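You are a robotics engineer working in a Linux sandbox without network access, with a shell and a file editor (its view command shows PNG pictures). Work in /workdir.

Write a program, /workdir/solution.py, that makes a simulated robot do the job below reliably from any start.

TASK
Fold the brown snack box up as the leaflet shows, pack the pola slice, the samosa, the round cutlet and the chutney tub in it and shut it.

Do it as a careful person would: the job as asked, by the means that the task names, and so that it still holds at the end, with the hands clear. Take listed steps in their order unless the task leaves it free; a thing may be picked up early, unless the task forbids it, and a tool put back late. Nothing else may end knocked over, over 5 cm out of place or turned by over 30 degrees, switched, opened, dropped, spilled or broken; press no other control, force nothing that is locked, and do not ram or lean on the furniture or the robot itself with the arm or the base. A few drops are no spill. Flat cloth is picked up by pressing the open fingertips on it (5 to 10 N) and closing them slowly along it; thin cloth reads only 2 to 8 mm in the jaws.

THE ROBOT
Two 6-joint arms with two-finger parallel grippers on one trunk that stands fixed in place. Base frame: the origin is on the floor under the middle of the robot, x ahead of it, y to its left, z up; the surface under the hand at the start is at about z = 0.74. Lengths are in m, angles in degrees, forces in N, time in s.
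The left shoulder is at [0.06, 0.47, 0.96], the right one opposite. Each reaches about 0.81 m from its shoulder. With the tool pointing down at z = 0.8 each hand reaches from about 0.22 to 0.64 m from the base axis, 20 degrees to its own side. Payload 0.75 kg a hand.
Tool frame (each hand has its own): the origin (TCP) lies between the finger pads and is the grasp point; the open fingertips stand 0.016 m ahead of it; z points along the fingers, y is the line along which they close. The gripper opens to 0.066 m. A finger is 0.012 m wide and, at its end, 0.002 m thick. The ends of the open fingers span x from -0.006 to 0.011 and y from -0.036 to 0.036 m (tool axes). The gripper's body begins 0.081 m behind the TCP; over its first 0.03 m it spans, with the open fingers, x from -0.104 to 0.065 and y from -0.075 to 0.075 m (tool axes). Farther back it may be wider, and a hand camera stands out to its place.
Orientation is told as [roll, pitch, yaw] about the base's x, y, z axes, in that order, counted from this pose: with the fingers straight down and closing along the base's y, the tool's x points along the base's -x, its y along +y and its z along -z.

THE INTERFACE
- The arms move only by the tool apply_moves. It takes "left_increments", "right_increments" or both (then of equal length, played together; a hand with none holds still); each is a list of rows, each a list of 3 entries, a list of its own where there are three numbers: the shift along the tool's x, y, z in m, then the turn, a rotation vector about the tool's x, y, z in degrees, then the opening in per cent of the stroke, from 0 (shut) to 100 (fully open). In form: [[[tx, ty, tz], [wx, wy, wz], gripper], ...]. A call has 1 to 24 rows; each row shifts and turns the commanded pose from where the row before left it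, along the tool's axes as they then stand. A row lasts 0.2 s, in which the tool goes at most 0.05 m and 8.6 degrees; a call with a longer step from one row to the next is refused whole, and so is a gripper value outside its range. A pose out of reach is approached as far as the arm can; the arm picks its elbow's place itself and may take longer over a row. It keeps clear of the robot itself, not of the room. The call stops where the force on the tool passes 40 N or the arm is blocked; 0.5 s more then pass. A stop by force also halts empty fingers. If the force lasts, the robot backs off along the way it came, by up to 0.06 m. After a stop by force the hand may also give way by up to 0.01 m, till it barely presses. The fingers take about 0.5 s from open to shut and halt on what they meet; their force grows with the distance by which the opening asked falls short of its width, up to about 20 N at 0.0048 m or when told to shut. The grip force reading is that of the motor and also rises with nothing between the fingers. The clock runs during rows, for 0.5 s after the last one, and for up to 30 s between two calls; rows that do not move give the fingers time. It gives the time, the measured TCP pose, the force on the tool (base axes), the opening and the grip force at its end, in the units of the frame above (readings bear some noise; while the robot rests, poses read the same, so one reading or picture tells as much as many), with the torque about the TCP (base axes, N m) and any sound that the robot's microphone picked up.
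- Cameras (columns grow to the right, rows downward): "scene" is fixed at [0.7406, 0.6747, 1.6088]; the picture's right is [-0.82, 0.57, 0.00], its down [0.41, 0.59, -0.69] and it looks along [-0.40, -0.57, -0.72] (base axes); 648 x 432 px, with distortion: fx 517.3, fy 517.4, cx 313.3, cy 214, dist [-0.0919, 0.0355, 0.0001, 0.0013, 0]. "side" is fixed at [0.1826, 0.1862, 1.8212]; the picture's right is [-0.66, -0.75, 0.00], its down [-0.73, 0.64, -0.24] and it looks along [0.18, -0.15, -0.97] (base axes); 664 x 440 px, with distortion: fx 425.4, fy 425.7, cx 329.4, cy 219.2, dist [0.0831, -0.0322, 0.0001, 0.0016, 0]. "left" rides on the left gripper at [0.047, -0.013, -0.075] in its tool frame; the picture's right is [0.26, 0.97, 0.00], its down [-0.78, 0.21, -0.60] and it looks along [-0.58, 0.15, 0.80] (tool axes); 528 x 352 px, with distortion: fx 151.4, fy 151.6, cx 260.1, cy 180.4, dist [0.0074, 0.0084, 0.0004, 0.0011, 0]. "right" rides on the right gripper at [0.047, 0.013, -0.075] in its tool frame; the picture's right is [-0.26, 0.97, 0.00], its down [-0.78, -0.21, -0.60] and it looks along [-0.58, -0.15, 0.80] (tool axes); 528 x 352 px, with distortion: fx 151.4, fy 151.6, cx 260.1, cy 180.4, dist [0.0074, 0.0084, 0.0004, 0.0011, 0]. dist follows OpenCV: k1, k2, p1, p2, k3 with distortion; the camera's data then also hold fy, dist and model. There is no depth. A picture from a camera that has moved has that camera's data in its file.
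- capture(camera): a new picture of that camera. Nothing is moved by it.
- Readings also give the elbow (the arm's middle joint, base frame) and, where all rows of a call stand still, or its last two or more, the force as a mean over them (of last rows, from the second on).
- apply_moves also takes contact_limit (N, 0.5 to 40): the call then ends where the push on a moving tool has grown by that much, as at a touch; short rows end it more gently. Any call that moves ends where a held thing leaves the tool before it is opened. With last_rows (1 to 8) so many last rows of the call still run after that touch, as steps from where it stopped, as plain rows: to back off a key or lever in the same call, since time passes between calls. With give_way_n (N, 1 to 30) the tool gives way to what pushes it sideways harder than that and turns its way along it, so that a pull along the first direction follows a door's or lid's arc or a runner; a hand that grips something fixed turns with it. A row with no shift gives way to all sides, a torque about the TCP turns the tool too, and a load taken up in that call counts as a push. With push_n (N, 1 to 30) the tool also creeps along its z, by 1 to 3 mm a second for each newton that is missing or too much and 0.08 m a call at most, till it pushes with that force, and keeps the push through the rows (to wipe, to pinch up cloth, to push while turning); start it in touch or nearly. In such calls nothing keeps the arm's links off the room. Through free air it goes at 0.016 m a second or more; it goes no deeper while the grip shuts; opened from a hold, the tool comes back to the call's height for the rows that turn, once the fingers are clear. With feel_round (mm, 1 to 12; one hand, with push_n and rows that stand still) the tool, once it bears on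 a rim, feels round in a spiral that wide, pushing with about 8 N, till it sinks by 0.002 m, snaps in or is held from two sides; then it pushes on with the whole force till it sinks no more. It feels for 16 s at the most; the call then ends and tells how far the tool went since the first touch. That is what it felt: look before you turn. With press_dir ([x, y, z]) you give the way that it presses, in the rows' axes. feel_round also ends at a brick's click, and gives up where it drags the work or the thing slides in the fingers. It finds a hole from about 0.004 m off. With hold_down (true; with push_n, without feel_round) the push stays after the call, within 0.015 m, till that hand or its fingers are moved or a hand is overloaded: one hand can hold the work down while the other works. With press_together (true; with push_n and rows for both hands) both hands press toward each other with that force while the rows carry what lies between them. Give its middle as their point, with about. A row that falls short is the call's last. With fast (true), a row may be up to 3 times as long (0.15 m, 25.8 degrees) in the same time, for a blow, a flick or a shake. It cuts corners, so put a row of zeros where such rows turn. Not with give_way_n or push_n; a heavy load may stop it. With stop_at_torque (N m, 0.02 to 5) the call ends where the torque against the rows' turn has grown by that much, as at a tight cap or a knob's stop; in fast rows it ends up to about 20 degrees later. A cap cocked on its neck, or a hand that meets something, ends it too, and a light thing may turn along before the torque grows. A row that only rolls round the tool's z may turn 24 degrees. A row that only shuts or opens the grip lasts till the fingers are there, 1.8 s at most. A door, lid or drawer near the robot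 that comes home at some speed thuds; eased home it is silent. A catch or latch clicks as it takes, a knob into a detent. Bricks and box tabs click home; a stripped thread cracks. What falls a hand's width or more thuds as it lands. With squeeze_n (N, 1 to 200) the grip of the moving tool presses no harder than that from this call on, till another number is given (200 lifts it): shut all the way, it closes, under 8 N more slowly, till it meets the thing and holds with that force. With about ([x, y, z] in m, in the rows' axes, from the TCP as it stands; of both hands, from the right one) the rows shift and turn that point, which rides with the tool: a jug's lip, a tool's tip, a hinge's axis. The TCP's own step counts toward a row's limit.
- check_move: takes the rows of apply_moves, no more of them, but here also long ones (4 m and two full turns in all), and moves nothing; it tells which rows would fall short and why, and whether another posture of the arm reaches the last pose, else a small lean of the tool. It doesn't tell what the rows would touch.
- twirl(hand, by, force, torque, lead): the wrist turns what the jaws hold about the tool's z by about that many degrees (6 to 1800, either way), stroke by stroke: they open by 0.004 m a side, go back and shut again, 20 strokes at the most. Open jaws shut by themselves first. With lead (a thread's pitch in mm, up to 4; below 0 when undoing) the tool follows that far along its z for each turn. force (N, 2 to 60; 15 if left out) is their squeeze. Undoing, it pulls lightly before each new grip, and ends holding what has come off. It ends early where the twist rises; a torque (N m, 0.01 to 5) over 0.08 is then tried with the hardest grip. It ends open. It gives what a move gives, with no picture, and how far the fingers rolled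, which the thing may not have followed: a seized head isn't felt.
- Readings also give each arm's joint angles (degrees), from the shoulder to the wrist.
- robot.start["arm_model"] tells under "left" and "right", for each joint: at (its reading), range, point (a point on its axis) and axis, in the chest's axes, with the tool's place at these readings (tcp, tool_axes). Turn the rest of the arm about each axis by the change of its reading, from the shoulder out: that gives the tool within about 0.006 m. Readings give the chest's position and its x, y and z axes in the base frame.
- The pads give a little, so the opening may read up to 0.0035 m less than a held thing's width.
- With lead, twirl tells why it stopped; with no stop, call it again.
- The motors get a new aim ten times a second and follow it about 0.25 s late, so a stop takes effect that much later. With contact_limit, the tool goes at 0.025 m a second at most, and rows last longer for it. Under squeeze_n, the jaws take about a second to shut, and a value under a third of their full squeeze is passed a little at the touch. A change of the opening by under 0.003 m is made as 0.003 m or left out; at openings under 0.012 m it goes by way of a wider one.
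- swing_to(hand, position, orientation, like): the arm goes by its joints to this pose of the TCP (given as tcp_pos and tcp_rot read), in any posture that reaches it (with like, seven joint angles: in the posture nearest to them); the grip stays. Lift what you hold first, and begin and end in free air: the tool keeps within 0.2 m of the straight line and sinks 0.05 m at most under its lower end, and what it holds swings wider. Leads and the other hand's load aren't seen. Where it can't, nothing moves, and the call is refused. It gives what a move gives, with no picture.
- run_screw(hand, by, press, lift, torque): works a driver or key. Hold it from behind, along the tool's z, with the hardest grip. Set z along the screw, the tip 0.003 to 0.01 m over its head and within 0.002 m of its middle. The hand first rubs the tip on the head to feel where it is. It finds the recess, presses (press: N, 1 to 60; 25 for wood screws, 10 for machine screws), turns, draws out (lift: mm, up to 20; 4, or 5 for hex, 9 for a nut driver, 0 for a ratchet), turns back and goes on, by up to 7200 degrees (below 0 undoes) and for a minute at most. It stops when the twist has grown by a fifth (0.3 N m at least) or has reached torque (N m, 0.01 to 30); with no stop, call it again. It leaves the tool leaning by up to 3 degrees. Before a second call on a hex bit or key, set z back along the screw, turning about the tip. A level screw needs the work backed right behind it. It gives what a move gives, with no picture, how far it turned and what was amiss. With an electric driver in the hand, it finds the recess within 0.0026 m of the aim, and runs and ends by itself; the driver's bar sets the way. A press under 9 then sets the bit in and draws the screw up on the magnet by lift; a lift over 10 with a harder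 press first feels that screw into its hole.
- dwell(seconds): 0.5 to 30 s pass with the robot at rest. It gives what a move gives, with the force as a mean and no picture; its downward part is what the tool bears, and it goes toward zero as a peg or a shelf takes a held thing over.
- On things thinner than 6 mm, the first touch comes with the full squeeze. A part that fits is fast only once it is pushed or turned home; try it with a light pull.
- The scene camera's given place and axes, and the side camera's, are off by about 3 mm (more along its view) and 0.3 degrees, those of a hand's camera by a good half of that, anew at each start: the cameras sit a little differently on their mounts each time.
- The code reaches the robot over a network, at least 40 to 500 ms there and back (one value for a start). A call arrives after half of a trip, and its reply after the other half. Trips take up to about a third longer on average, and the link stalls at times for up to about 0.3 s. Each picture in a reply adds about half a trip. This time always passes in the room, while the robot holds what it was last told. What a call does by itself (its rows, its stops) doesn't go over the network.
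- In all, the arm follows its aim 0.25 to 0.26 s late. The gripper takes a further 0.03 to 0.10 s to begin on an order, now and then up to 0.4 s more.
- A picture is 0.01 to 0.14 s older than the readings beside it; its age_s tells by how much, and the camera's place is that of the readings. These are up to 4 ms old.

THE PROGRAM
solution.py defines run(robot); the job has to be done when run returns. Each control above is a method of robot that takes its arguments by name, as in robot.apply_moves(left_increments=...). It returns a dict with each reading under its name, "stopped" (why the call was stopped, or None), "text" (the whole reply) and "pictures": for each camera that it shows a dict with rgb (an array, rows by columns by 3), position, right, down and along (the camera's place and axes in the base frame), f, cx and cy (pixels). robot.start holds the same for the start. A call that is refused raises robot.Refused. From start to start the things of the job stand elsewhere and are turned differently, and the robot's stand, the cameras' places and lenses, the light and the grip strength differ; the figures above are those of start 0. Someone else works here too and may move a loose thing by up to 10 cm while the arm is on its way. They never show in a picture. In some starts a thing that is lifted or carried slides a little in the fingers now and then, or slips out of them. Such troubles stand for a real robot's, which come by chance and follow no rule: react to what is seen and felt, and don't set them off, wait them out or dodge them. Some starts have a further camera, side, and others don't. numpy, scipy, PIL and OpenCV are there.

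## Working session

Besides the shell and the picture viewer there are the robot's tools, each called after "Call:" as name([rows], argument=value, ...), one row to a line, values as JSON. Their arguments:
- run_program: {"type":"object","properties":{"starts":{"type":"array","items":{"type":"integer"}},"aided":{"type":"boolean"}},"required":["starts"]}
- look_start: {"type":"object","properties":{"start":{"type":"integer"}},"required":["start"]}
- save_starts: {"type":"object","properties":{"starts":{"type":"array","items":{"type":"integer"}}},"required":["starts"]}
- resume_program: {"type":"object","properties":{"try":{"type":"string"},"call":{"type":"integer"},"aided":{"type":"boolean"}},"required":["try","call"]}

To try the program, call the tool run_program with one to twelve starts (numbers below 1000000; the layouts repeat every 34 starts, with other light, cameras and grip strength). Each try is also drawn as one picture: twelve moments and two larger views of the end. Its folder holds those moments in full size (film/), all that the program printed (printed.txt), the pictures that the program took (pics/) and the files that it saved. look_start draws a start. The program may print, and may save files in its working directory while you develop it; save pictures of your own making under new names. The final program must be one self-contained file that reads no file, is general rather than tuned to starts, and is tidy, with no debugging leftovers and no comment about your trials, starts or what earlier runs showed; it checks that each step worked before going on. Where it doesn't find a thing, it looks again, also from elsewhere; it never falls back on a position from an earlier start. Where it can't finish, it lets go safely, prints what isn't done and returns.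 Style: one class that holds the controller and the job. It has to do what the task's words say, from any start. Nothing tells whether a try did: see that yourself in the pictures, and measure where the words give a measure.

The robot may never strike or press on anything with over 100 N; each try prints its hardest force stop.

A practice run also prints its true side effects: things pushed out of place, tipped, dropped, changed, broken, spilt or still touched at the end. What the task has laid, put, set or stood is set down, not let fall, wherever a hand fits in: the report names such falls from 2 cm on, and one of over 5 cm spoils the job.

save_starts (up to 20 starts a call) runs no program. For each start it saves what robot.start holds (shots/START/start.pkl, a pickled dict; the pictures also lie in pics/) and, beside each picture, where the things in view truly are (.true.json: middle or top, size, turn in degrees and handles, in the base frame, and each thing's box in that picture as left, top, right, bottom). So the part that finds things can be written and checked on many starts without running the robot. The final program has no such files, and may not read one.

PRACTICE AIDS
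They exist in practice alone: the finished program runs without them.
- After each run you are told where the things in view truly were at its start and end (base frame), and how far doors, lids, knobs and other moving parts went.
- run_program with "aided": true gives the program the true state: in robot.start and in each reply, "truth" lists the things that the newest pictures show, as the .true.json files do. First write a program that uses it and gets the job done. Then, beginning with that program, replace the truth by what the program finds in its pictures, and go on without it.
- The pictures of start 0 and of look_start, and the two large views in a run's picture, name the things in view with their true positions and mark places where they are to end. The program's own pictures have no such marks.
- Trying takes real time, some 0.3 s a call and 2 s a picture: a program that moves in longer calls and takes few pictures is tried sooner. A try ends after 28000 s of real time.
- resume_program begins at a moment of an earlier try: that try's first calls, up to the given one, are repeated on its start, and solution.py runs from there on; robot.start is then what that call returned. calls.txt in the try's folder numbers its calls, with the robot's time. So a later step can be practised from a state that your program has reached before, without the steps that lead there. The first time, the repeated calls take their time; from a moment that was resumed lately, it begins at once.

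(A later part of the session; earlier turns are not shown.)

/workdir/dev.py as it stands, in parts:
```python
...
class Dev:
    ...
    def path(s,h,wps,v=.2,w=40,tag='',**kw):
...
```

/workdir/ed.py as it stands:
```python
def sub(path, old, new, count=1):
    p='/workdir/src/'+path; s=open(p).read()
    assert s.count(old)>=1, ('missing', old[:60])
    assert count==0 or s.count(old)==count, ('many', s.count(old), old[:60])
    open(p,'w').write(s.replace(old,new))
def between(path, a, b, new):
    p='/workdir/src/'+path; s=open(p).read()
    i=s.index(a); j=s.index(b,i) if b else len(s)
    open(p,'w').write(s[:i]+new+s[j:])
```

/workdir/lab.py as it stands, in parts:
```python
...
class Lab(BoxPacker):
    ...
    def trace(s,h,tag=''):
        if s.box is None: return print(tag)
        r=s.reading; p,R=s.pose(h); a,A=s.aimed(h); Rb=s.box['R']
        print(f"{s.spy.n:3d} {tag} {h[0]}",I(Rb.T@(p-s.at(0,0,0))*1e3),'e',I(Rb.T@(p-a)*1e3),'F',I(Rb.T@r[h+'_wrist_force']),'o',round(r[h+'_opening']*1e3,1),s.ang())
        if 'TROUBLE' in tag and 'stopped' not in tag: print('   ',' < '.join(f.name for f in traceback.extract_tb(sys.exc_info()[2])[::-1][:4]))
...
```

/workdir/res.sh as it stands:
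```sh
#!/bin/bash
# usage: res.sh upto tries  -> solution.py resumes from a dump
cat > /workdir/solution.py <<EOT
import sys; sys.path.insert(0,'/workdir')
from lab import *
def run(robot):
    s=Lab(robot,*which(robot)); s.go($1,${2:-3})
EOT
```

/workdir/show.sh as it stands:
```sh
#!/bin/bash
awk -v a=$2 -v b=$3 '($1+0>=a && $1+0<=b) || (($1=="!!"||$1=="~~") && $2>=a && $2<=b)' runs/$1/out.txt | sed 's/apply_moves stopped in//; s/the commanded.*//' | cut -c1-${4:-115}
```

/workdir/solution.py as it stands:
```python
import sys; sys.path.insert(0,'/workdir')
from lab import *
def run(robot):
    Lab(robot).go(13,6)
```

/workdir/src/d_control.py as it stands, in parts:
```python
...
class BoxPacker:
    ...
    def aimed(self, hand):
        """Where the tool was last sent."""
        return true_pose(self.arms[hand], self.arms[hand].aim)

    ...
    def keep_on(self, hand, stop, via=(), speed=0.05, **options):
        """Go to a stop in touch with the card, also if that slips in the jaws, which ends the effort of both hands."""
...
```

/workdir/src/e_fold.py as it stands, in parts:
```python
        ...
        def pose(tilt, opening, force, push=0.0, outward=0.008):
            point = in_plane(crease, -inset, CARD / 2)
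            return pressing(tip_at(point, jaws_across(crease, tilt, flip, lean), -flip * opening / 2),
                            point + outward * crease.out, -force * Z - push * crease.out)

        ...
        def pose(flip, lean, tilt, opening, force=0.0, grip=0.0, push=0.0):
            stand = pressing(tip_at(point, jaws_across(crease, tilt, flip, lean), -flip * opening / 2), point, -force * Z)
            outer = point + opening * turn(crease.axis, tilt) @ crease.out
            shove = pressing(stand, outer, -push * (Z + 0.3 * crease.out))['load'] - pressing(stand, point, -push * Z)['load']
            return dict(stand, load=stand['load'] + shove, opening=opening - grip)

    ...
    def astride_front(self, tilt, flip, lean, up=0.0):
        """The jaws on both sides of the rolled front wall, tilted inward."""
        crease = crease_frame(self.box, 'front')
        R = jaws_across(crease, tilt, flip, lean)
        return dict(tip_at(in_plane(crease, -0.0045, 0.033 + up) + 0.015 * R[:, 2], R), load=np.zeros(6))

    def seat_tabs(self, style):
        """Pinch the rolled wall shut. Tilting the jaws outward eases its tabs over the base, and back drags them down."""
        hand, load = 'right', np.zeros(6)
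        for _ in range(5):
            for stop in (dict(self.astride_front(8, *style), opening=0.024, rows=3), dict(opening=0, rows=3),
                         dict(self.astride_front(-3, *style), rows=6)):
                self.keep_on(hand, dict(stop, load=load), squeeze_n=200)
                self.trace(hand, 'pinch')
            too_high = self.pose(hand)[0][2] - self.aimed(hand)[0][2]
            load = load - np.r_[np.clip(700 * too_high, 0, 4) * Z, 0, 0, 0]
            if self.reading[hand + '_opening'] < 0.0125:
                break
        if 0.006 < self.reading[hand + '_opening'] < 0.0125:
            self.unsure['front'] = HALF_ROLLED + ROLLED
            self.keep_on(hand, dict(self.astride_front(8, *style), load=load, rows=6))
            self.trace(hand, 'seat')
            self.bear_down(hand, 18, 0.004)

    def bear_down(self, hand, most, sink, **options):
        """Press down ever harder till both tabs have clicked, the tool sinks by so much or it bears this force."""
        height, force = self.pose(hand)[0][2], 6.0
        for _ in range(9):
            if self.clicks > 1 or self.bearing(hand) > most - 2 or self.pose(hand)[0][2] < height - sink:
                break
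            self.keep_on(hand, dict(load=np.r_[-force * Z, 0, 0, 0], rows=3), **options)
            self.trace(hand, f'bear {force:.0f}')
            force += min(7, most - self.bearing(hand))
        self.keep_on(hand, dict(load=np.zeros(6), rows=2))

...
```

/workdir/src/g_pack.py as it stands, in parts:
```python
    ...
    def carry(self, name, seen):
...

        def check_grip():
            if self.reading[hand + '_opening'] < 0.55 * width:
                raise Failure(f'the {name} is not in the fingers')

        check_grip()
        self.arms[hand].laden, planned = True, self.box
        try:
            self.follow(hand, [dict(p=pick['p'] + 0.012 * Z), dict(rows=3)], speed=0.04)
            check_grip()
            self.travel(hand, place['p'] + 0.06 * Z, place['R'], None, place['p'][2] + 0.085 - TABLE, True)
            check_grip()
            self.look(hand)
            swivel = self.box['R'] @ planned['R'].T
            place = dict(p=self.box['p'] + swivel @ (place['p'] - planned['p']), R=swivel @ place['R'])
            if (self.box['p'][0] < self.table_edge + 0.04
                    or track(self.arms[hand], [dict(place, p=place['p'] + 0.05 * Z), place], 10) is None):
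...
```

```bash
cd /workdir && for r in runs/127_* runs/128_*; do echo "## $r $(sed -n '/raising the front/,/locking the front/p' $r/out.txt | grep -E ' dwell r' | sed 's/.* o //' | tr '\n' '|' | cut -c1-60) $(sed -n '/raising the front/,/locking the front/p' $r/out.txt | grep FIT | tail -1 | sed 's/.* front/front/' | cut -c1-40)"; python3 - <<EOF
import re
st={}; out=[]
on=False
for l in open('$r/out.txt'):
    if 'locking the front' in l: on=True
    if 'folding the flaps' in l: break
    if 'FIT' not in l:
        for k,v in re.findall(r'(\w+)=(-?\d+)\b',l): st[k]=v
    if on:
        m=re.match(r'\s*(\d+) (pinch|seat|bear \d+|off) r (\S+) e (\S+) F (\S+) o (\S+)',l)
        if m: out.append(f"{m[2][0]}{m[6] if m[2][0] in 'ps' else m[5].split(',')[2]}:{st.get('front')}/{st.get('top')}/{st.get('inner')}")
        if '~~' in l and 'click' in l: out.append('CLICK')
print('   ',' '.join(out[:14]))
EOF
done
```

```text
## runs/127_start10 3.8 top=70| front=28/29 top=50/38! inner=15/26!
    p23.8:89/96/64 p17.1:91/76/90 p8.4:91/69/111 CLICK s9.6:91/80/101 o-2:90/80/100
## runs/127_start11 3.9 top=71| front=29/32 top=45/38!
    p24.2:90/98/58 p20.7:89/96/63 p11.7:89/72/100 s12.9:90/70/103 b10:90/70/105 b19:90/70/105 o-2:52/56/60 p23.2:89/74/90 p9.4:90/70/110 p8.5:90/70/110 CLICK s9.4:90/80/101 o-3:90/80/100
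## runs/127_start12 2.3 | front=25/28 top=59/47!
    p24.6:88/95/56 p18.7:90/91/68 p8.6:90/69/111 CLICK s9.4:90/80/100 o-2:90/80/99
## runs/127_start13 2.7 top=81| front=34/34 top=46/44 fbe=107/88!
    p22.9:90/98/59 p19.1:90/88/73 p8.5:90/70/110 CLICK s9.4:90/80/101 o-3:90/80/99
## runs/127_start14 3.7 top=76| front=31/32 top=47/42!
    p24.5:91/98/52 p20.7:91/97/60 p17.7:91/97/60 p24.1:89/97/58 p20.4:90/91/68 p15.0:89/84/81 p24.5:89/91/71 p17.7:90/77/90 p8.5:90/70/111 CLICK s9.5:90/80/101 o-3:90/80/99
## runs/127_start15  front=25/27
    p22.7:91/97/60 p19.4:91/86/76 p8.4:91/69/111 CLICK s9.5:91/80/100 o-3:90/80/99
## runs/127_start18 3.9 | front=19/23 top=60/40! inner=15/31!
    p22.8:89/88/74 p15.4:91/72/98 p8.4:91/66/114 CLICK s9.7:91/79/101 o-2:90/79/101
## runs/127_start19 3.4 | front=27/29 top=55/40! inner=16/27!
    p22.7:88/81/79 p9.5:90/69/111 p8.1:90/61/119 s9.2:90/74/106 b10:90/74/106 b17:90/74/106 o-2:90/74/105 b7:90/78/101 b13:90/79/100 CLICK b19:90/81/98
## runs/127_start20 2.6 | front=35/33 top=43/47
    p23.1:90/97/58 p19.7:90/90/70 p11.6:90/72/101 s12.8:90/70/103 b10:90/70/103 b17:90/70/105 o-2:52/55/61 p23.1:88/74/90 p9.5:90/70/110 p8.3:90/66/114 s9.5:90/79/102 b6:90/79/102 b14:90/79/102 b18:90/79/102
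## runs/127_start22 2.8 | front=23/27 top=64/45! inner=13/27!
    p24.8:89/95/64 p14.6:91/72/98 p8.2:91/61/118 s9.6:91/76/105 b11:91/76/105 b19:91/76/105 o-2:90/76/103 CLICK b11:90/81/98
## runs/128_start23 2.6 | front=25/28 top=53/49
    p22.7:89/96/62 p16.1:91/75/92 p8.3:91/68/112 CLICK s9.4:91/80/101 o-2:90/80/99
## runs/128_start24 2.7 top=80| front=30/33 top=48/44
    p24.3:91/97/54 p19.8:91/94/64 p10.8:89/71/103 s12.0:91/69/105 b12:91/70/110 b17:91/70/110 o-3:90/76/103 CLICK b10:90/81/98
## runs/128_start26 2.3 | front=31/30 top=50/50
    p24.4:90/98/59 p19.6:90/83/80 p8.5:90/69/111 CLICK s9.7:90/80/101 o-2:90/80/99
## runs/128_start27 2.6 | front=34/32 top=45/47
    p23.4:90/97/58 p19.0:90/90/70 p8.3:90/70/110 CLICK s9.4:90/80/101 o-2:90/80/99
## runs/128_start28 3.2 | front=29/32 top=55/38! inner=14/27!
    p23.2:88/78/81 p9.4:90/68/112 p8.3:90/60/119 s9.2:90/74/106 b10:90/74/106 b17:90/74/106 o-2:90/74/106 b10:90/76/103 b12:90/76/103 CLICK b20:90/81/98
## runs/128_start29 3.5 | front=27/30 top=56/39! inner=12/27!
    p24.1:88/72/87 p9.5:90/69/111 p8.0:90/60/120 s9.5:90/71/110 b13:90/71/110 b14:90/71/110 b19:90/71/110 o-3:52/42/65 p24.1:90/59/104 p9.5:90/63/117 p8.0:90/60/120 s9.1:90/68/112 b8:90/68/112 b15:90/68/112
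## runs/128_start30 2.6 top=82| front=33/33 top=45/45
    p24.7:89/97/61 p14.8:90/74/95 p8.3:90/68/112 CLICK s9.4:90/80/101 o-3:90/80/99
## runs/128_start31 2.7 top=84 T=378,73,0| front=26/30 top=52/46!
    p24.5:88/97/56 p19.4:90/93/66 p14.9:89/86/78 p24.7:89/92/69 p16.9:90/78/88 p8.5:90/69/111 CLICK s9.4:90/80/101 o-1:90/80/99
## runs/128_start32 2.6 top=84| front=31/32 top=47/46
    p22.7:90/98/59 p19.8:90/89/71 p8.5:90/70/110 CLICK s9.4:90/80/101 o-2:90/80/99
## runs/128_start6 2.4 T=370,74,0| front=36/26! top=49/48 inner=14/26!
    p23.5:89/92/68 p9.5:90/69/111 p8.2:90/61/118 s9.2:90/76/105 b10:90/76/105 b17:90/76/105 o-2:90/76/104 CLICK b10:90/81/98
```

```bash
cd /workdir && cat > /tmp/e.py <<'EOF'
import sys; sys.path.insert(0,'/workdir')
from ed import *
between('e_fold.py','    def seat_tabs(self, style):','    def bear_down(', '''    def seat_tabs(self, style):
        """Pinch the rolled wall shut and rock the jaws: outward eases its tabs over the base, inward drags them down."""
        def work(*stops):
            for stop in stops:
                self.keep_on(hand, dict(stop, load=load), squeeze_n=200)
                self.trace(hand, 'pinch')

        hand, load, shut = 'right', np.zeros(6), dict(opening=0, rows=3)
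        inward, outward = (dict(self.astride_front(tilt, *style), rows=6) for tilt in (8, -3))
        for _ in range(5):
            work(dict(inward, opening=0.024, rows=3), shut, outward)
            too_high = self.pose(hand)[0][2] - self.aimed(hand)[0][2]
            load = load - np.r_[np.clip(700 * too_high, 0, 4) * Z, 0, 0, 0]
            if self.reading[hand + '_opening'] < 0.01:
                break
        if 0.006 < self.reading[hand + '_opening'] < 0.0125:
            self.unsure['front'] = HALF_ROLLED + ROLLED
            work(inward)
            for _ in range(3):
                if not self.clicks:
                    work(dict(opening=0.016, rows=3), outward, shut, inward)
            self.bear_down(hand, 18, 0.004)

''')
sub('g_pack.py',"[dict(p=pick['p'] + 0.012 * Z), dict(rows=3)]","[dict(p=pick['p'] + 0.012 * Z)]")
EOF
python3 /tmp/e.py && cat ed.py && sed -n '/def seat_tabs/,/def press_front/p' src/e_fold.py && ./res.sh 6 2
```

```text
def sub(path, old, new, count=1):
    p='/workdir/src/'+path; s=open(p).read()
    assert s.count(old)>=1, ('missing', old[:60])
    assert count==0 or s.count(old)==count, ('many', s.count(old), old[:60])
    open(p,'w').write(s.replace(old,new))
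def between(path, a, b, new):
    p='/workdir/src/'+path; s=open(p).read()
    i=s.index(a); j=s.index(b,i) if b else len(s)
    open(p,'w').write(s[:i]+new+s[j:])
    def seat_tabs(self, style):
        """Pinch the rolled wall shut and rock the jaws: outward eases its tabs over the base, inward drags them down."""
        def work(*stops):
            for stop in stops:
                self.keep_on(hand, dict(stop, load=load), squeeze_n=200)
                self.trace(hand, 'pinch')

        hand, load, shut = 'right', np.zeros(6), dict(opening=0, rows=3)
        inward, outward = (dict(self.astride_front(tilt, *style), rows=6) for tilt in (8, -3))
        for _ in range(5):
            work(dict(inward, opening=0.024, rows=3), shut, outward)
            too_high = self.pose(hand)[0][2] - self.aimed(hand)[0][2]
            load = load - np.r_[np.clip(700 * too_high, 0, 4) * Z, 0, 0, 0]
            if self.reading[hand + '_opening'] < 0.01:
                break
        if 0.006 < self.reading[hand + '_opening'] < 0.0125:
            self.unsure['front'] = HALF_ROLLED + ROLLED
            work(inward)
            for _ in range(3):
                if not self.clicks:
                    work(dict(opening=0.016, rows=3), outward, shut, inward)
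            self.bear_down(hand, 18, 0.004)

    def bear_down(self, hand, most, sink, **options):
        """Press down ever harder till both tabs have clicked, the tool sinks by so much or it bears this force."""
        height, force = self.pose(hand)[0][2], 6.0
        for _ in range(9):
            if self.clicks > 1 or self.bearing(hand) > most - 2 or self.pose(hand)[0][2] < height - sink:
                break
            self.keep_on(hand, dict(load=np.r_[-force * Z, 0, 0, 0], rows=3), **options)
            self.trace(hand, f'bear {force:.0f}')
            force += min(7, most - self.bearing(hand))
        self.keep_on(hand, dict(load=np.zeros(6), rows=2))

    def press_front(self):
```

Call:
resume_program(try="runs/128_start29", call=472, aided=true)

```text
start 29: the program ran to its end; ended at 1049 s after 165 calls; force stops 0; side effects: none; picture: runs/129_start29/film.png
truly, at the start (base frame, m): brown snack box middle [0.488, 0.135, 0.741], turned -8.0 degrees; pola slice middle [0.65, -0.176, 0.761], turned -90.0 degrees; brown snack box inside top [0.488, 0.137, 0.743], turned -8.0 degrees; samosa middle [0.568, -0.177, 0.759], turned -90.0 degrees; round cutlet middle [0.483, -0.178, 0.759], turned 90.0 degrees; chutney tub middle [0.4, -0.178, 0.761], turned -90.0 degrees; brown snack box left front ear middle [0.351, 0.025, 0.741], turned to -0.0 degrees (shut 90.0, open 0.0); brown snack box left side middle [0.368, 0.151, 0.741], turned to 0.0 degrees (shut 90.0, open 0.0); brown snack box front wall middle [0.471, 0.011, 0.741], turned to -0.0 degrees (shut 90.0, open 0.0); brown snack box wall top middle [0.467, -0.016, 0.741], turned to -0.0 degrees (shut 90.0, open 0.0); brown snack box inner wall middle [0.464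, -0.043, 0.741], turned to 0.0 degrees (shut 90.0, open 0.0); brown snack box left back ear middle [0.385, 0.275, 0.741], turned to 0.0 degrees (shut 90.0, open 0.0); brown snack box back wall middle [0.505, 0.26, 0.741], turned to -0.0 degrees (shut 90.0, open 0.0); small white board middle [0.525, -0.178, 0.745], turned -90.0 degrees; brown snack box right front ear middle [0.59, -0.007, 0.741], turned to -0.0 degrees (shut 90.0, open 0.0); brown snack box right side middle [0.607, 0.119, 0.741], turned to 0.0 degrees (shut 90.0, open 0.0)
truly, at the end (base frame, m): brown snack box middle [0.414, 0.074, 0.741], turned 2.0 degrees; pola slice middle [0.65, -0.176, 0.761], turned -90.0 degrees; brown snack box inside top [0.414, 0.076, 0.743], turned 2.0 degrees; samosa middle [0.568, -0.177, 0.759], turned -90.0 degrees; round cutlet middle [0.483, -0.178, 0.759], turned 90.0 degrees; chutney tub middle [0.4, -0.178, 0.761], turned -90.0 degrees; brown snack box wall top middle [0.417, -0.024, 0.79], turned to 81.2 degrees (shut 90.0, open 0.0); brown snack box inner wall middle [0.417, -0.02, 0.767], turned to 97.8 degrees (shut 90.0, open 0.0); brown snack box front wall middle [0.417, -0.027, 0.766], turned to 89.5 degrees (shut 90.0, open 0.0); brown snack box right front ear middle [0.485, -0.022, 0.766], turned to 89.6 degrees (shut 90.0, open 0.0); brown snack box left front ear middle [0.349, -0.026, 0.766], turned to 89.6 degrees (shut 90.0, open 0.0); brown snack box right side middle [0.511, 0.077, 0.766], turned to 88.8 degrees (shut 90.0, open 0.0); brown snack box left side middle [0.317, 0.071, 0.766], turned to 88.8 degrees (shut 90.0, open 0.0); small white board middle [0.525, -0.178, 0.745], turned -90.0 degrees; brown snack box right back ear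 middle [0.481, 0.176, 0.766], turned to 87.9 degrees (shut 90.0, open 0.0); brown snack box left back ear middle [0.341, 0.171, 0.766], turned to 89.0 degrees (shut 90.0, open 0.0)
truly, parts that move: brown snack box left front ear turns from 90 (shut) to 0 (open) degrees: -0 at the start, -24.3 to 153.9 on the way, 89.6 at the end; brown snack box left side turns from 90 (shut) to 0 (open) degrees: 0 at the start, 0 to 145 on the way, 88.8 at the end; brown snack box front wall turns from 90 (shut) to 0 (open) degrees: -0 at the start, -0.2 to 90.6 on the way, 89.5 at the end; brown snack box wall top turns from 90 (shut) to 0 (open) degrees: -0 at the start, -1 to 81.2 on the way, 81.2 at the end; brown snack box inner wall turns from 90 (shut) to 0 (open) degrees: 0 at the start, -0.1 to 119.8 on the way, 97.8 at the end; brown snack box left back ear turns from 90 (shut) to 0 (open) degrees: 0 at the start, -24.3 to 157.2 on the way, 89 at the end; brown snack box back wall turns from 90 (shut) to 0 (open) degrees: -0 at the start, -0.7 to 0.4 on the way, 0.1 at the end; brown snack box right front ear turns from 90 (shut) to 0 (open) degrees: -0 at the start, -40 to 153.7 on the way, 89.6 at the end
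```

```bash
cd /workdir && ./show.sh 129_start29 500 640 110
```

```text
501 roll 27 r 0,-88,39 e -3,1,3 F -9,-13,9 o 26.9 inner=76 nfe=93 T=411,75,1
   !! 502  row 3 (right hand): the held thing left the tool; 
   !! 506  row 3 (right hand): the held thing left the tool; 
   !! 510  row 3 (right hand): the held thing left the tool; 
514 pinch r 1,-92,36 e -2,5,1 F -2,-1,0 o 24.1 front=88 top=69 inner=90 nfe=89 ffe=90 T=412,74,1
515 pinch r 2,-96,37 e -1,1,2 F -8,-11,3 o 9.5 front=90 inner=112 ns=88 T=413,74,1
516 pinch r 2,-98,37 e -1,-1,2 F 2,4,3 o 8.0 top=60 inner=120
517 pinch r 2,-96,37 e -1,1,1 F -5,-9,3 o 9.1 top=70 inner=110
518 pinch r 2,-95,36 e -1,2,1 F -2,-1,3 o 16.4 front=89 top=66 inner=105
519 pinch r 1,-95,34 e -2,2,-2 F 5,7,0 o 16.4 top=64
520 pinch r 1,-98,34 e -2,-1,-2 F 4,6,0 o 8.4 top=66 inner=113
521 pinch r 1,-96,33 e -2,1,-3 F -6,-9,2 o 9.5 front=90 top=72 inner=108 fs=88
522 pinch r 1,-95,34 e -2,1,-2 F -3,-2,1 o 16.4 front=90 top=65
523 pinch r -1,-95,31 e -4,2,-4 F 5,7,0 o 16.4 top=63 inner=106
524 pinch r 0,-98,31 e -3,-1,-5 F 2,5,-1 o 8.4 top=65 inner=115
525 pinch r -1,-97,31 e -4,0,-4 F -6,-8,0 o 9.1 front=90 top=69 inner=111
526 pinch r -1,-95,33 e -4,2,-2 F -4,-7,0 o 16.8 front=89 top=64 inner=108
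527 pinch r 0,-96,32 e -3,1,-4 F 4,7,-1 o 14.3 top=62
528 pinch r 0,-99,32 e -3,-2,-4 F 3,5,-1 o 8.4 top=65 inner=115
529 pinch r 0,-97,32 e -3,0,-3 F -6,-10,0 o 9.5 front=90 top=67 inner=113 T=413,73,1
530 bear 6 r 0,-96,32 e -3,0,-3 F -8,-9,5 o 9.5 
531 bear 13 r 0,-96,32 e -3,1,-3 F 2,2,15 o 9.5 
532 bear 16 r 0,-96,32 e -3,1,-3 F -6,-8,16 o 9.5 
533 bear 18 r 0,-96,32 e -3,1,-3 F 3,3,18 o 9.5 
535 off r 3,-100,91 e 0,-3,-5 F 0,0,-2 o 65.8 front=52 top=41 inner=66 ns=85 nfe=88 ffe=88
538 FIT 265 0.82 d -2,1 0.1 front=51/52 top=54/41! inner=50/66!
539 TROUBLE Failure('the tabs of the front wall have not clicked') l -1,94,93 e -1,0,-1 F 3,-2,-2 o 40.3 T=414
545 FIT 271 0.80 d -3,0 0.2 front=51/52 top=53/41! inner=50/66!
549 FIT 315 0.81 d -3,0 0.3 front=50/52 top=51/41! inner=56/66!
554 FIT 312 0.75 d -3,0 0.2 top=50/41! inner=56/66!
556 hold l 1,46,16 e 1,0,-2 F 0,-2,22 o 40.3 
559 FIT 51 0.76 d -1,2 0.2 top=51/41! inner=56/66!
564 roll 54 r 5,-145,58 e 0,1,0 F -3,-3,1 o 53.9 
565 roll 54 r 6,-140,58 e 1,0,0 F -2,-4,2 o 53.9 front=57 top=43 inner=67
566 roll 54 r 6,-134,56 e 1,0,0 F -3,-4,3 o 53.6 front=63 top=44 inner=69 nfe=92
567 roll 54 r 6,-127,54 e 1,1,1 F 1,0,5 o 53.9 front=68 nfe=96
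568 roll 54 r 6,-122,51 e 1,0,2 F 0,1,6 o 53.9 front=73 ns=88 nfe=103
569 roll 54 r 6,-117,49 e 1,1,2 F -3,-3,6 o 54.2 front=79 top=45 ns=91 nfe=111
   !! 570  row 5 (right hand): the held thing left the tool; 
574 roll 27 r 3,-90,55 e -2,3,-2 F 5,2,-1 o 27.6 front=87 top=50 inner=81 ns=85 nfe=89 ffe=89 T=412,75,1
575 roll 27 r 0,-88,50 e -5,2,-5 F -3,-5,4 o 27.3 front=88 top=52 inner=88 T=412,76,1
576 roll 24 r 1,-88,49 e -4,3,-3 F -1,-3,6 o 24.1 front=90 inner=91 nfe=92
   !! 577  row 2 (right hand): the held thing left the tool; 
581 roll 22 r -1,-91,44 e -6,1,-6 F -1,-2,-4 o 21.0 front=88 top=59 inner=98 ns=87 nfe=89
582 roll 20 r -1,-91,44 e -6,2,-4 F 3,5,1 o 18.9 inner=100
583 roll 29 r -2,-86,50 e -7,4,-3 F -1,-7,-3 o 29.0 top=50 inner=85 ns=86 nfe=90
584 roll 38 r -2,-81,48 e -7,4,0 F -4,-8,4 o 37.4 front=90 top=49 inner=79 nfe=92
585 roll 36 r -1,-83,41 e -6,2,-4 F -4,-6,4 o 35.0 front=89 top=52 inner=87 nfe=91
586 roll 34 r 0,-84,36 e -5,1,-7 F 1,2,3 o 33.3 front=88 top=54 inner=92 nfe=89
587 roll 33 r -1,-86,34 e -6,0,-8 F -2,-3,3 o 32.5 inner=96
588 roll 31 r -1,-85,34 e -6,2,-6 F -2,-2,3 o 32.5 inner=94
589 roll 29 r 0,-86,34 e -5,2,-5 F 0,-1,5 o 28.7 front=89 inner=98
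   !! 590  row 2 (right hand): the held thing left the tool; 
594 roll 27 r 0,-85,35 e -5,3,-2 F 3,2,0 o 28.7 front=90 inner=96 nfe=92 ffe=90
   !! 595  row 2 (right hand): the held thing left the tool; 
599 pinch r 0,-90,37 e -7,7,0 F -5,-4,0 o 24.1 front=89 top=58 inner=103 ns=87 nfe=89 ffe=90
600 pinch r 2,-94,37 e -6,3,0 F -8,-10,2 o 9.5 front=90 top=63 inner=117 T=413,76,2
601 pinch r 2,-96,37 e -6,1,0 F 0,3,2 o 8.0 top=60 inner=120
602 pinch r 2,-94,36 e -6,3,-1 F -8,-9,2 o 9.5 top=67 inner=113 ns=88
603 pinch r 3,-92,37 e -5,5,1 F -3,-3,2 o 16.1 front=89 top=63 inner=108
604 pinch r 4,-93,35 e -4,4,-1 F 3,8,0 o 16.1 top=61 inner=106
605 pinch r 4,-96,35 e -4,1,-2 F 0,0,0 o 8.4 top=65 inner=115
606 pinch r 4,-94,35 e -4,2,-2 F -6,-9,0 o 9.1 front=90 top=69 inner=111
607 pinch r 4,-93,36 e -4,4,0 F -5,-4,0 o 16.4 front=89 top=62 inner=108
608 pinch r 4,-94,35 e -3,3,-2 F 3,7,0 o 14.3 
609 pinch r 5,-96,35 e -3,1,-2 F 2,6,1 o 8.4 top=64 inner=116
610 pinch r 4,-94,35 e -3,2,-2 F -5,-9,1 o 9.1 front=90 top=69 inner=111
611 pinch r 4,-92,36 e -3,4,-1 F -4,-5,1 o 16.4 front=89 top=62 inner=108
612 pinch r 5,-95,36 e -3,3,-1 F 3,7,-1 o 16.1 top=60 T=414,75,2
613 pinch r 5,-97,35 e -3,0,-2 F 1,3,0 o 8.4 top=73
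614 pinch r 5,-95,34 e -2,2,-2 F -6,-7,0 o 9.5 front=90 top=74 inner=106
615 bear 6 r 5,-95,34 e -2,2,-2 F -5,-6,6 o 9.5 
616 bear 13 r 5,-95,34 e -2,2,-3 F -3,-4,12 o 9.5 
617 bear 18 r 5,-95,34 e -2,2,-3 F -1,-2,18 o 9.5 
619 off r 7,-98,93 e -1,-1,-4 F 0,0,-1 o 66.1 top=73
622 FIT 275 0.83 d -2,0 -0.2 front=91/90 top=76/73 inner=102/106
626 FIT 119 0.80 d -2,1 -0.3 
633 bear 6 r 1,-95,68 e 1,-1,0 F 2,-1,10 o 65.8 T=414,74,2
634 bear 13 r 1,-96,68 e 1,-1,0 F 3,2,13 o 65.8 front=90 top=77 inner=102
   ~~ 635 ['heard: click, click']
635 bear 20 r 0,-96,67 e 0,-1,-1 F 0,-1,20 o 65.5 top=81 inner=98
```

```bash
cd /workdir && for r in 128_start27 127_start10 128_start28 127_start19; do echo "## $r"; sed -n '/locking the front/,/folding the flaps/p' runs/$r/out.txt | grep -E "roll|pinch|FIT" | sed -E 's/ (ns|fs|nfe|ffe|nbe|fbe|T)=[-0-9,]*//g' | sed -n '1p;7,22p' | cut -c1-90; done
```

```text
## 128_start27
397 FIT 70 0.84 d -1,1 -0.1 
408 roll 54 r 2,-120,62 e -1,2,0 F -1,-4,3 o 53.6 front=72 top=63 inner=21
409 roll 34 r 1,-100,63 e -2,2,0 F -2,-7,3 o 35.0 front=86 top=59 inner=22
410 roll 35 r 0,-98,56 e -3,0,-5 F -1,-4,3 o 34.7 top=74 inner=26
411 roll 33 r 0,-96,55 e -3,-1,-4 F -2,-3,4 o 32.0 front=87 top=81 inner=29
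412 roll 31 r 1,-93,54 e -2,0,-3 F -3,-3,4 o 32.0 top=87 inner=30
413 roll 29 r 0,-90,52 e -3,1,-3 F -3,-5,3 o 29.3 front=88 top=93 inner=32
414 roll 36 r -1,-94,57 e -4,2,-4 F 4,2,-3 o 37.0 top=74 inner=26
415 roll 46 r -1,-87,60 e -4,2,-1 F -3,-6,2 o 46.2 front=89 top=68 inner=24
416 roll 46 r -1,-86,55 e -4,0,-4 F -3,-4,3 o 46.1 top=79 inner=26
417 roll 44 r 0,-84,53 e -3,0,-3 F -5,-5,3 o 43.0 front=87 top=85 inner=29
418 roll 42 r 1,-84,48 e -2,0,-2 F -4,-7,2 o 43.0 top=91 inner=30
419 roll 37 r 1,-84,45 e -2,0,0 F 0,0,7 o 37.4 front=90 top=93 inner=33
424 roll 32 r 2,-86,41 e -1,0,1 F 2,1,3 o 32.0 top=97 inner=39
425 roll 27 r 2,-87,41 e -1,1,5 F 3,-2,5 o 29.0 inner=42
430 pinch r 2,-90,40 e -1,7,5 F -2,-1,1 o 23.4 inner=58
431 pinch r 2,-90,40 e -1,7,5 F -4,-5,3 o 19.0 top=90 inner=70
## 127_start10
334 FIT 77 0.89 d 2,2 0.1 top=49/38! inner=14/26!
345 roll 54 r 5,-124,61 e 2,-1,0 F -2,-5,4 o 53.9 front=69 top=53 inner=37
346 roll 34 r 5,-100,63 e 2,0,2 F -2,-6,4 o 34.5 front=88 top=47 inner=35
347 roll 34 r 4,-99,57 e 1,-2,-4 F -2,-3,5 o 34.2 top=62 inner=43
348 roll 32 r 4,-97,56 e 1,-2,-3 F -3,-3,7 o 31.3 top=65 inner=50
349 roll 30 r 4,-94,56 e 1,-2,-1 F -3,-4,7 o 31.3 front=89 top=66 inner=51
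350 roll 27 r 4,-91,55 e 1,0,1 F -3,-5,6 o 27.8 front=90 top=71 inner=54
351 roll 35 r 2,-94,58 e -1,1,-3 F 5,3,-1 o 36.8 front=88 top=59 inner=43
352 roll 46 r 2,-86,61 e -1,2,0 F -4,-6,3 o 46.1 front=91 top=54 inner=38
353 roll 45 r 2,-86,55 e -1,-1,-4 F -2,-4,3 o 45.8 front=90 top=64 inner=44
354 roll 44 r 2,-85,52 e -1,-1,-3 F -4,-5,3 o 42.9 top=66 inner=50
355 roll 41 r 2,-87,44 e -1,-2,-6 F -2,-4,3 o 42.9 front=88 top=74 inner=55
356 roll 36 r 2,-86,42 e -1,-2,-2 F -2,-1,5 o 36.8 front=90 top=76 inner=56
357 roll 32 r 3,-88,38 e 0,-2,-1 F 0,0,6 o 32.8 top=80 inner=60
362 roll 27 r 3,-90,36 e 0,-2,0 F 1,-4,4 o 26.4 top=85 inner=65
371 pinch r 0,-93,35 e -3,3,0 F 0,3,3 o 23.8 front=89 top=96 inner=64
372 pinch r 0,-94,36 e -3,3,1 F -3,-3,6 o 17.1 front=91 top=76 inner=90
## 128_start28
372 BADFIT 67 0.84 d 2,4 -0.9 top=54/38! inner=13/27!
383 roll 54 r 1,-123,58 e -2,0,-1 F -2,-5,3 o 53.8 front=65 top=55 inner=45
384 roll 33 r 1,-99,61 e -2,0,0 F -2,-9,6 o 33.4 front=91 top=45 inner=41
385 roll 33 r 1,-97,55 e -2,-1,-5 F 0,-4,4 o 33.1 top=59 inner=50
386 roll 32 r 1,-95,53 e -2,-1,-5 F -4,-6,5 o 32.9 top=64 inner=54
387 roll 30 r 1,-92,52 e -2,-1,-4 F -3,-5,3 o 27.8 top=69 inner=60
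388 roll 25 r 0,-93,51 e -3,-2,-2 F -6,-11,6 o 24.2 top=72 inner=65
389 roll 35 r -1,-94,51 e -4,0,-8 F 6,3,-4 o 34.5 top=61 inner=55
390 roll 45 r -1,-87,58 e -4,0,-2 F -3,-8,1 o 45.8 top=54 inner=46
391 roll 45 r -1,-85,53 e -4,0,-4 F -4,-6,3 o 45.3 top=60 inner=51
392 roll 43 r -1,-84,50 e -4,0,-3 F -4,-9,4 o 42.8 top=64 inner=55
393 roll 41 r 0,-86,44 e -3,-1,-4 F -1,-2,4 o 40.0 top=69 inner=59
394 roll 35 r 1,-88,40 e -2,-3,-3 F 0,-2,9 o 35.7 top=73 inner=64
399 roll 31 r 2,-89,38 e -1,-3,-1 F -5,-10,-4 o 30.4 top=75 inner=69
404 roll 27 r 4,-87,38 e 1,1,2 F -4,-11,4 o 28.5 top=73 inner=72
409 pinch r 3,-92,39 e 0,5,3 F -2,-3,2 o 23.2 front=88 top=78 inner=81
410 pinch r 4,-96,39 e 1,1,4 F 1,1,8 o 9.4 front=90 top=68 inner=112
## 127_start19
377 BADFIT 72 0.77 d 4,3 -0.2 top=53/40! inner=14/27!
386 roll 54 r 2,-122,58 e -1,0,-1 F -2,-5,3 o 53.8 top=61 inner=46
387 roll 33 r 2,-100,60 e -1,-1,0 F -4,-7,4 o 33.6 front=91 top=48 inner=40
388 roll 33 r 2,-98,55 e -1,-2,-5 F -2,-4,4 o 33.0 top=62 inner=47
389 roll 31 r 2,-95,54 e -1,-2,-4 F -4,-5,4 o 33.0 front=90 top=66 inner=51
394 roll 29 r 1,-92,54 e -2,0,-2 F -2,-4,2 o 29.7 front=91 top=69 inner=54
395 roll 24 r 1,-93,53 e -2,-2,1 F -7,-13,12 o 24.9 top=70 inner=62
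396 roll 35 r 0,-94,52 e -3,0,-8 F 6,4,-3 o 33.9 front=89 top=64 inner=53
397 roll 45 r -2,-86,56 e -5,1,-3 F -4,-7,2 o 45.4 front=91 top=57 inner=45
398 roll 44 r -2,-85,51 e -5,-1,-6 F -5,-6,2 o 45.1 top=64 inner=51
399 roll 43 r -1,-85,48 e -4,-1,-5 F -4,-6,4 o 42.3 front=89 top=68 inner=54
400 roll 41 r -1,-85,42 e -4,0,-6 F -1,1,3 o 42.0 top=72 inner=57
405 roll 35 r 1,-87,39 e -2,-3,-5 F 3,3,2 o 34.2 front=90 top=75 inner=64
410 roll 31 r 1,-89,39 e -2,-3,-1 F 3,2,4 o 31.4 top=77 inner=65
415 roll 27 r 3,-90,38 e 0,-2,2 F -1,-8,9 o 27.2 top=78 inner=70
420 pinch r 2,-94,38 e -1,3,2 F -5,-6,1 o 22.7 front=88 top=81 inner=79
421 pinch r 3,-98,38 e 0,-1,3 F -4,-7,8 o 9.5 front=90 top=69 inner=111
```

```bash
cd /workdir && cat > st.py <<'EOF'
"""st.py GLOB FROM TO TAGS KEYS: true angles at tagged trace lines"""
import re,sys,glob
g,a,b,tags,keys=sys.argv[1:6]
for f in sorted(sum((glob.glob(f'runs/{x}*/out.txt') for x in g.split(',')),[])):
    st={}; out=[]; on=False
    for l in open(f):
        if l.startswith('==') and a in l: on=True
        if l.startswith('==') and b in l: break
        if 'FIT' not in l:
            for k,v in re.findall(r'(\w+)=(-?\d+)\b',l): st[k]=v
        if on:
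            m=re.match(r'\s*(\d+) ('+tags+r')\b',l)
            if m: out.append(m[2][:2]+':'+'/'.join(st.get(k,'0') for k in keys.split(',')))
            if '~~' in l and 'click' in l: out.append('CLICK')
            if 'TROUBLE' in l: out.append('TROUBLE')
    print(f.split('/')[1].replace('start',''),' '.join(out[:int(sys.argv[6]) if len(sys.argv)>6 else 16]))
EOF
python3 st.py 127,128 'creasing the flange' 'locking' 'rock|lifted|off|clamp|dwell' front,top,inner | sed 's/0\/0\///g'
```

```text
127_10 ro:0/11/24 of:6 ro:0/10/31 of:10 ro:0/8/37 of:14 ro:0/6/42 of:0/-1/17 li:72/14/55 of:37/1/29 cl:48/1/23 dw:9/70/31 of:29/38/26
127_11 ro:0/12/22 of:5 ro:0/10/29 of:9 ro:0/8/36 of:12 ro:0/7/41 of:16 li:85/9/33 of:44/1/19 cl:50/8/14 dw:8/71/27 of:32/38/18
127_12 ro:0/10/24 of:6 ro:0/10/31 of:10 ro:0/8/36 of:13 ro:0/6/40 of:0/-1/15 li:73/14/51 of:37/1/26 cl:48/1/20 dw:7/86/17 of:28/47/21
127_13 ro:1/10/24 of:1/0/6 ro:1/9/32 of:1/0/10 ro:1/6/38 of:1/-1/14 ro:1/6/42 of:1/-1/17 li:90/7/28 of:48/1/19 cl:54/7/12 dw:9/81/20 of:34/44/15
127_14 ro:0/12/23 of:5 ro:0/11/28 of:8 ro:0/9/33 of:12 ro:0/6/38 of:0/-1/14 li:87/9/29 of:46/1/17 cl:55/0/14 dw:8/76/22 of:32/42/16
127_15 ro:0/12/23 of:6 ro:0/8/32 of:11 ro:0/6/38 of:0/-1/15 li:89/7/26 of:48/1/17 cl:55/5/12 TROUBLE
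127_18 ro:0/12/23 of:5 ro:0/11/29 of:9 ro:0/10/34 of:12 ro:0/6/40 of:0/-1/16 li:70/14/63 of:36/1/34 cl:51/1/25 dw:3/72/35 of:23/40/31
127_19 ro:0/12/22 of:5 ro:0/10/30 of:10 ro:0/7/37 of:0/-1/14 ro:0/5/42 of:0/-1/18 li:70/13/62 of:36/1/33 cl:55/1/16 dw:10/73/28 of:29/40/27
127_20 ro:0/12/22 of:5 ro:0/11/29 of:9 ro:0/8/34 of:0/-1/12 ro:0/8/38 of:0/1/14 li:90/7/25 of:48/1/16 cl:53/1/16 dw:8/85/15 of:33/47/12
127_22 ro:0/10/25 of:7 ro:0/9/33 of:11 ro:0/5/39 of:0/-1/16 li:67/14/64 of:34/1/34 cl:53/0/16 dw:8/82/21 of:27/45/27
128_23 ro:0/12/22 of:5 ro:0/10/29 of:9 ro:0/7/37 of:14 li:91/10/26 of:49/1/16 cl:56/4/14 dw:3/88/16 of:28/49/14
128_24 ro:0/10/25 of:7 ro:0/7/32 of:0/-1/10 ro:0/7/36 of:0/-1/13 ro:0/6/41 of:0/-1/16 li:88/8/29 of:46/1/18 cl:52/1/16 dw:10/80/20 of:33/44/14
128_26 ro:0/10/24 of:6 ro:0/9/32 of:10 ro:0/5/38 of:0/-1/15 li:90/7/25 of:48/1/17 cl:57/4/12 dw:5/90/12 of:30/50/14
128_27 ro:0/12/22 of:5 ro:0/8/30 of:0/-1/9 ro:0/8/35 of:12 ro:0/6/42 of:0/-1/16 li:90/7/28 of:47/1/18 cl:53/1/16 dw:8/85/16 of:32/47/14
128_28 ro:0/11/24 of:6 ro:0/9/31 of:10 ro:0/7/38 of:14 li:68/14/64 of:35/1/34 cl:50/1/20 dw:13/70/28 of:32/38/28
128_29 ro:0/11/23 of:5 ro:0/8/30 of:0/-1/9 ro:0/6/35 of:0/-1/12 ro:0/6/39 of:0/-1/15 li:64/14/64 of:32/1/34 cl:40/1/21 dw:11/71/27 of:30/39/27
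128_30 ro:0/12/22 of:5 ro:0/10/28 of:8 ro:0/6/35 of:0/-1/13 li:90/8/24 of:48/1/15 cl:54/7/10 dw:10/82/18 of:33/45/13
128_31 ro:0/12/22 of:4 ro:0/10/29 of:9 ro:0/7/37 of:14 li:90/7/25 of:48/1/16 cl:54/0/14 dw:7/84/18 of:30/46/14
128_32 ro:0/11/24 of:6 ro:0/6/33 of:0/-1/11 ro:0/5/39 of:0/-1/16 li:90/7/26 of:48/1/18 cl:56/4/13 dw:8/84/18 of:32/46/14
128_6 ro:0/9/25 of:6 ro:0/8/33 of:11 ro:0/7/39 of:15 li:69/14/61 of:36/1/33 cl:52/-1/22 dw:6/87/17 of:26/48/26
```

```bash
cd /workdir && cat > /tmp/e.py <<'EOF'
import sys; sys.path.insert(0,'/workdir')
from ed import *
sub('e_fold.py','''                if not self.clicks:
                    work(dict(opening=0.016, rows=3), outward, shut, inward)
''','''                if not self.clicks:
                    work(dict(opening=0.017, rows=3), dict(self.astride_front(2, *style, 0.008), rows=3))
                    self.keep_on(hand, dict(self.astride_front(7, *style, -0.011), opening=0),
                                 [dict(self.astride_front(5, *style, -0.007), rows=3)], squeeze_n=200)
                    self.trace(hand, 'slid')
                    work(inward)
''')
EOF
python3 /tmp/e.py && ./res.sh 6 1
```

```text
(no output)
```

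Call:
resume_program(try="runs/128_start29", call=472, aided=true)

```text
start 29: the program ran to its end; ended at 913 s after 74 calls; force stops 0; side effects: none; picture: runs/130_start29/film.png
truly, at the start (base frame, m): brown snack box middle [0.488, 0.135, 0.741], turned -8.0 degrees; pola slice middle [0.65, -0.176, 0.761], turned -90.0 degrees; brown snack box inside top [0.488, 0.137, 0.743], turned -8.0 degrees; samosa middle [0.568, -0.177, 0.759], turned -90.0 degrees; round cutlet middle [0.483, -0.178, 0.759], turned 90.0 degrees; chutney tub middle [0.4, -0.178, 0.761], turned -90.0 degrees; brown snack box left front ear middle [0.351, 0.025, 0.741], turned to -0.0 degrees (shut 90.0, open 0.0); brown snack box left side middle [0.368, 0.151, 0.741], turned to 0.0 degrees (shut 90.0, open 0.0); brown snack box front wall middle [0.471, 0.011, 0.741], turned to -0.0 degrees (shut 90.0, open 0.0); brown snack box wall top middle [0.467, -0.016, 0.741], turned to -0.0 degrees (shut 90.0, open 0.0); brown snack box inner wall middle [0.464, -0.043, 0.741], turned to 0.0 degrees (shut 90.0, open 0.0); brown snack box left back ear middle [0.385, 0.275, 0.741], turned to 0.0 degrees (shut 90.0, open 0.0); brown snack box back wall middle [0.505, 0.26, 0.741], turned to -0.0 degrees (shut 90.0, open 0.0); small white board middle [0.525, -0.178, 0.745], turned -90.0 degrees; brown snack box right front ear middle [0.59, -0.007, 0.741], turned to -0.0 degrees (shut 90.0, open 0.0); brown snack box right side middle [0.607, 0.119, 0.741], turned to 0.0 degrees (shut 90.0, open 0.0)
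truly, at the end (base frame, m): brown snack box middle [0.408, 0.073, 0.742], turned 0.0 degrees; pola slice middle [0.65, -0.176, 0.761], turned -90.0 degrees; brown snack box inside top [0.408, 0.075, 0.743], turned 0.0 degrees; samosa middle [0.568, -0.177, 0.759], turned -90.0 degrees; round cutlet middle [0.483, -0.178, 0.759], turned 90.0 degrees; chutney tub middle [0.4, -0.178, 0.761], turned -90.0 degrees; brown snack box wall top middle [0.409, -0.025, 0.79], turned to 80.3 degrees (shut 90.0, open 0.0); brown snack box inner wall middle [0.409, -0.022, 0.767], turned to 98.7 degrees (shut 90.0, open 0.0); brown snack box front wall middle [0.409, -0.029, 0.766], turned to 89.5 degrees (shut 90.0, open 0.0); brown snack box left side middle [0.311, 0.073, 0.766], turned to 88.8 degrees (shut 90.0, open 0.0); brown snack box right side middle [0.505, 0.073, 0.766], turned to 88.8 degrees (shut 90.0, open 0.0); small white board middle [0.525, -0.178, 0.745], turned -90.0 degrees; brown snack box left back ear middle [0.338, 0.171, 0.766], turned to 89.1 degrees (shut 90.0, open 0.0); brown snack box right back ear middle [0.478, 0.172, 0.766], turned to 87.9 degrees (shut 90.0, open 0.0); brown snack box back wall middle [0.408, 0.199, 0.741], turned to -0.0 degrees (shut 90.0, open 0.0); brown snack box lid flap middle [0.407, 0.435, 0.742], turned to 0.0 degrees (shut 90.0, open 0.0)
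truly, parts that move: brown snack box left front ear turns from 90 (shut) to 0 (open) degrees: -0 at the start, -0 to 94.4 on the way, 89.6 at the end; brown snack box left side turns from 90 (shut) to 0 (open) degrees: 0 at the start, 0 to 88.8 on the way, 88.8 at the end; brown snack box front wall turns from 90 (shut) to 0 (open) degrees: -0 at the start, -0 to 90.6 on the way, 89.5 at the end; brown snack box wall top turns from 90 (shut) to 0 (open) degrees: -0 at the start, -0 to 80.3 on the way, 80.3 at the end; brown snack box inner wall turns from 90 (shut) to 0 (open) degrees: 0 at the start, 0 to 119.3 on the way, 98.7 at the end; brown snack box left back ear turns from 90 (shut) to 0 (open) degrees: 0 at the start, 0 to 89.2 on the way, 89.1 at the end; brown snack box back wall turns from 90 (shut) to 0 (open) degrees: -0 at the start, -0 to 1.1 on the way, -0 at the end; brown snack box right front ear turns from 90 (shut) to 0 (open) degrees: -0 at the start, -0 to 93.4 on the way, 89.6 at the end
```

```bash
cd /workdir && ./show.sh 130_start29 505 640 110
```

```text
507 roll 27 r 1,-89,37 e -2,-1,1 F 2,-2,8 o 26.2 top=76 inner=73 fs=88 T=413,73,1
   !! 508  row 3 (right hand): the held thing left the tool; 
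512 pinch r 1,-92,38 e -2,5,3 F -5,-4,1 o 24.1 front=88 inner=81 nfe=89 ffe=90 T=412,73,1
513 pinch r 2,-96,39 e -1,1,3 F -10,-11,6 o 9.5 front=90 top=69 inner=111 T=413,74,1
514 pinch r 2,-98,39 e -1,-1,3 F 2,1,3 o 8.0 top=60 inner=119
515 pinch r 2,-95,38 e -1,1,2 F -7,-10,7 o 9.5 top=74 inner=106
516 pinch r 2,-97,32 e -1,-1,-3 F -3,-4,1 o 17.5 top=73
517 pinch r 0,-98,37 e -3,-1,-7 F 5,8,-2 o 17.5 T=412,74,1
518 slid r 3,-96,31 e 0,0,6 F -6,-9,6 o 9.1 top=74
519 pinch r 2,-96,31 e -1,1,-5 F -4,-6,0 o 9.5 top=75 inner=105
520 pinch r 2,-98,31 e -1,-1,-4 F -6,-8,2 o 17.1 top=74 T=411,74,1
521 pinch r 1,-98,37 e -2,-1,-7 F 5,8,-2 o 17.1 
522 slid r 2,-97,30 e -1,0,6 F -7,-9,4 o 9.1 inner=106
523 pinch r 2,-96,32 e -1,1,-4 F 0,1,-1 o 9.5 top=75 inner=105
524 pinch r 2,-97,32 e -1,0,-4 F 1,3,0 o 17.1 top=74
525 pinch r 0,-98,39 e -3,-1,-5 F 5,8,-2 o 17.1 
526 slid r 2,-97,26 e -1,0,2 F -6,-12,2 o 9.1 inner=107 T=410,73,1
527 pinch r 2,-96,30 e -1,0,-6 F 2,2,-3 o 9.1 back=1 tilt=1
528 bear 6 r 2,-97,29 e -1,0,-7 F -4,-5,0 o 9.1 
529 bear 13 r 2,-96,26 e -1,0,-9 F 1,0,6 o 9.5 back=0 T=410,73,0 tilt=0
530 bear 20 r 2,-96,26 e -1,0,-9 F 0,1,13 o 9.5 
531 bear 25 r 2,-96,26 e -1,0,-9 F 6,6,18 o 9.5 
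533 off r 3,-98,92 e 0,-1,-3 F -1,0,-3 o 66.1 top=73 T=409,73,0
536 FIT 266 0.84 d -2,1 0.4 front=91/90 top=76/73 inner=102/106
540 FIT 97 0.67 d -2,0 0.2 front=82/90!
543 bear 6 r 0,-95,68 e 0,0,0 F 1,-1,10 o 65.8 top=78 inner=101
   ~~ 544 ['heard: click, click']
544 bear 13 r 0,-95,67 e 0,-1,-1 F 0,-1,16 o 65.8 front=90 top=80 inner=99
```

```bash
cd /workdir && cp src/e_fold.py /tmp/e_fold.bak && cat > /tmp/e.py <<'EOF'
import sys; sys.path.insert(0,'/workdir')
from ed import *
sub('e_fold.py','''            work(inward)
            for _ in range(3):
''','''            for _ in range(3):
''')
EOF
python3 /tmp/e.py && ./res.sh 6 1
```

```text
(no output)
```

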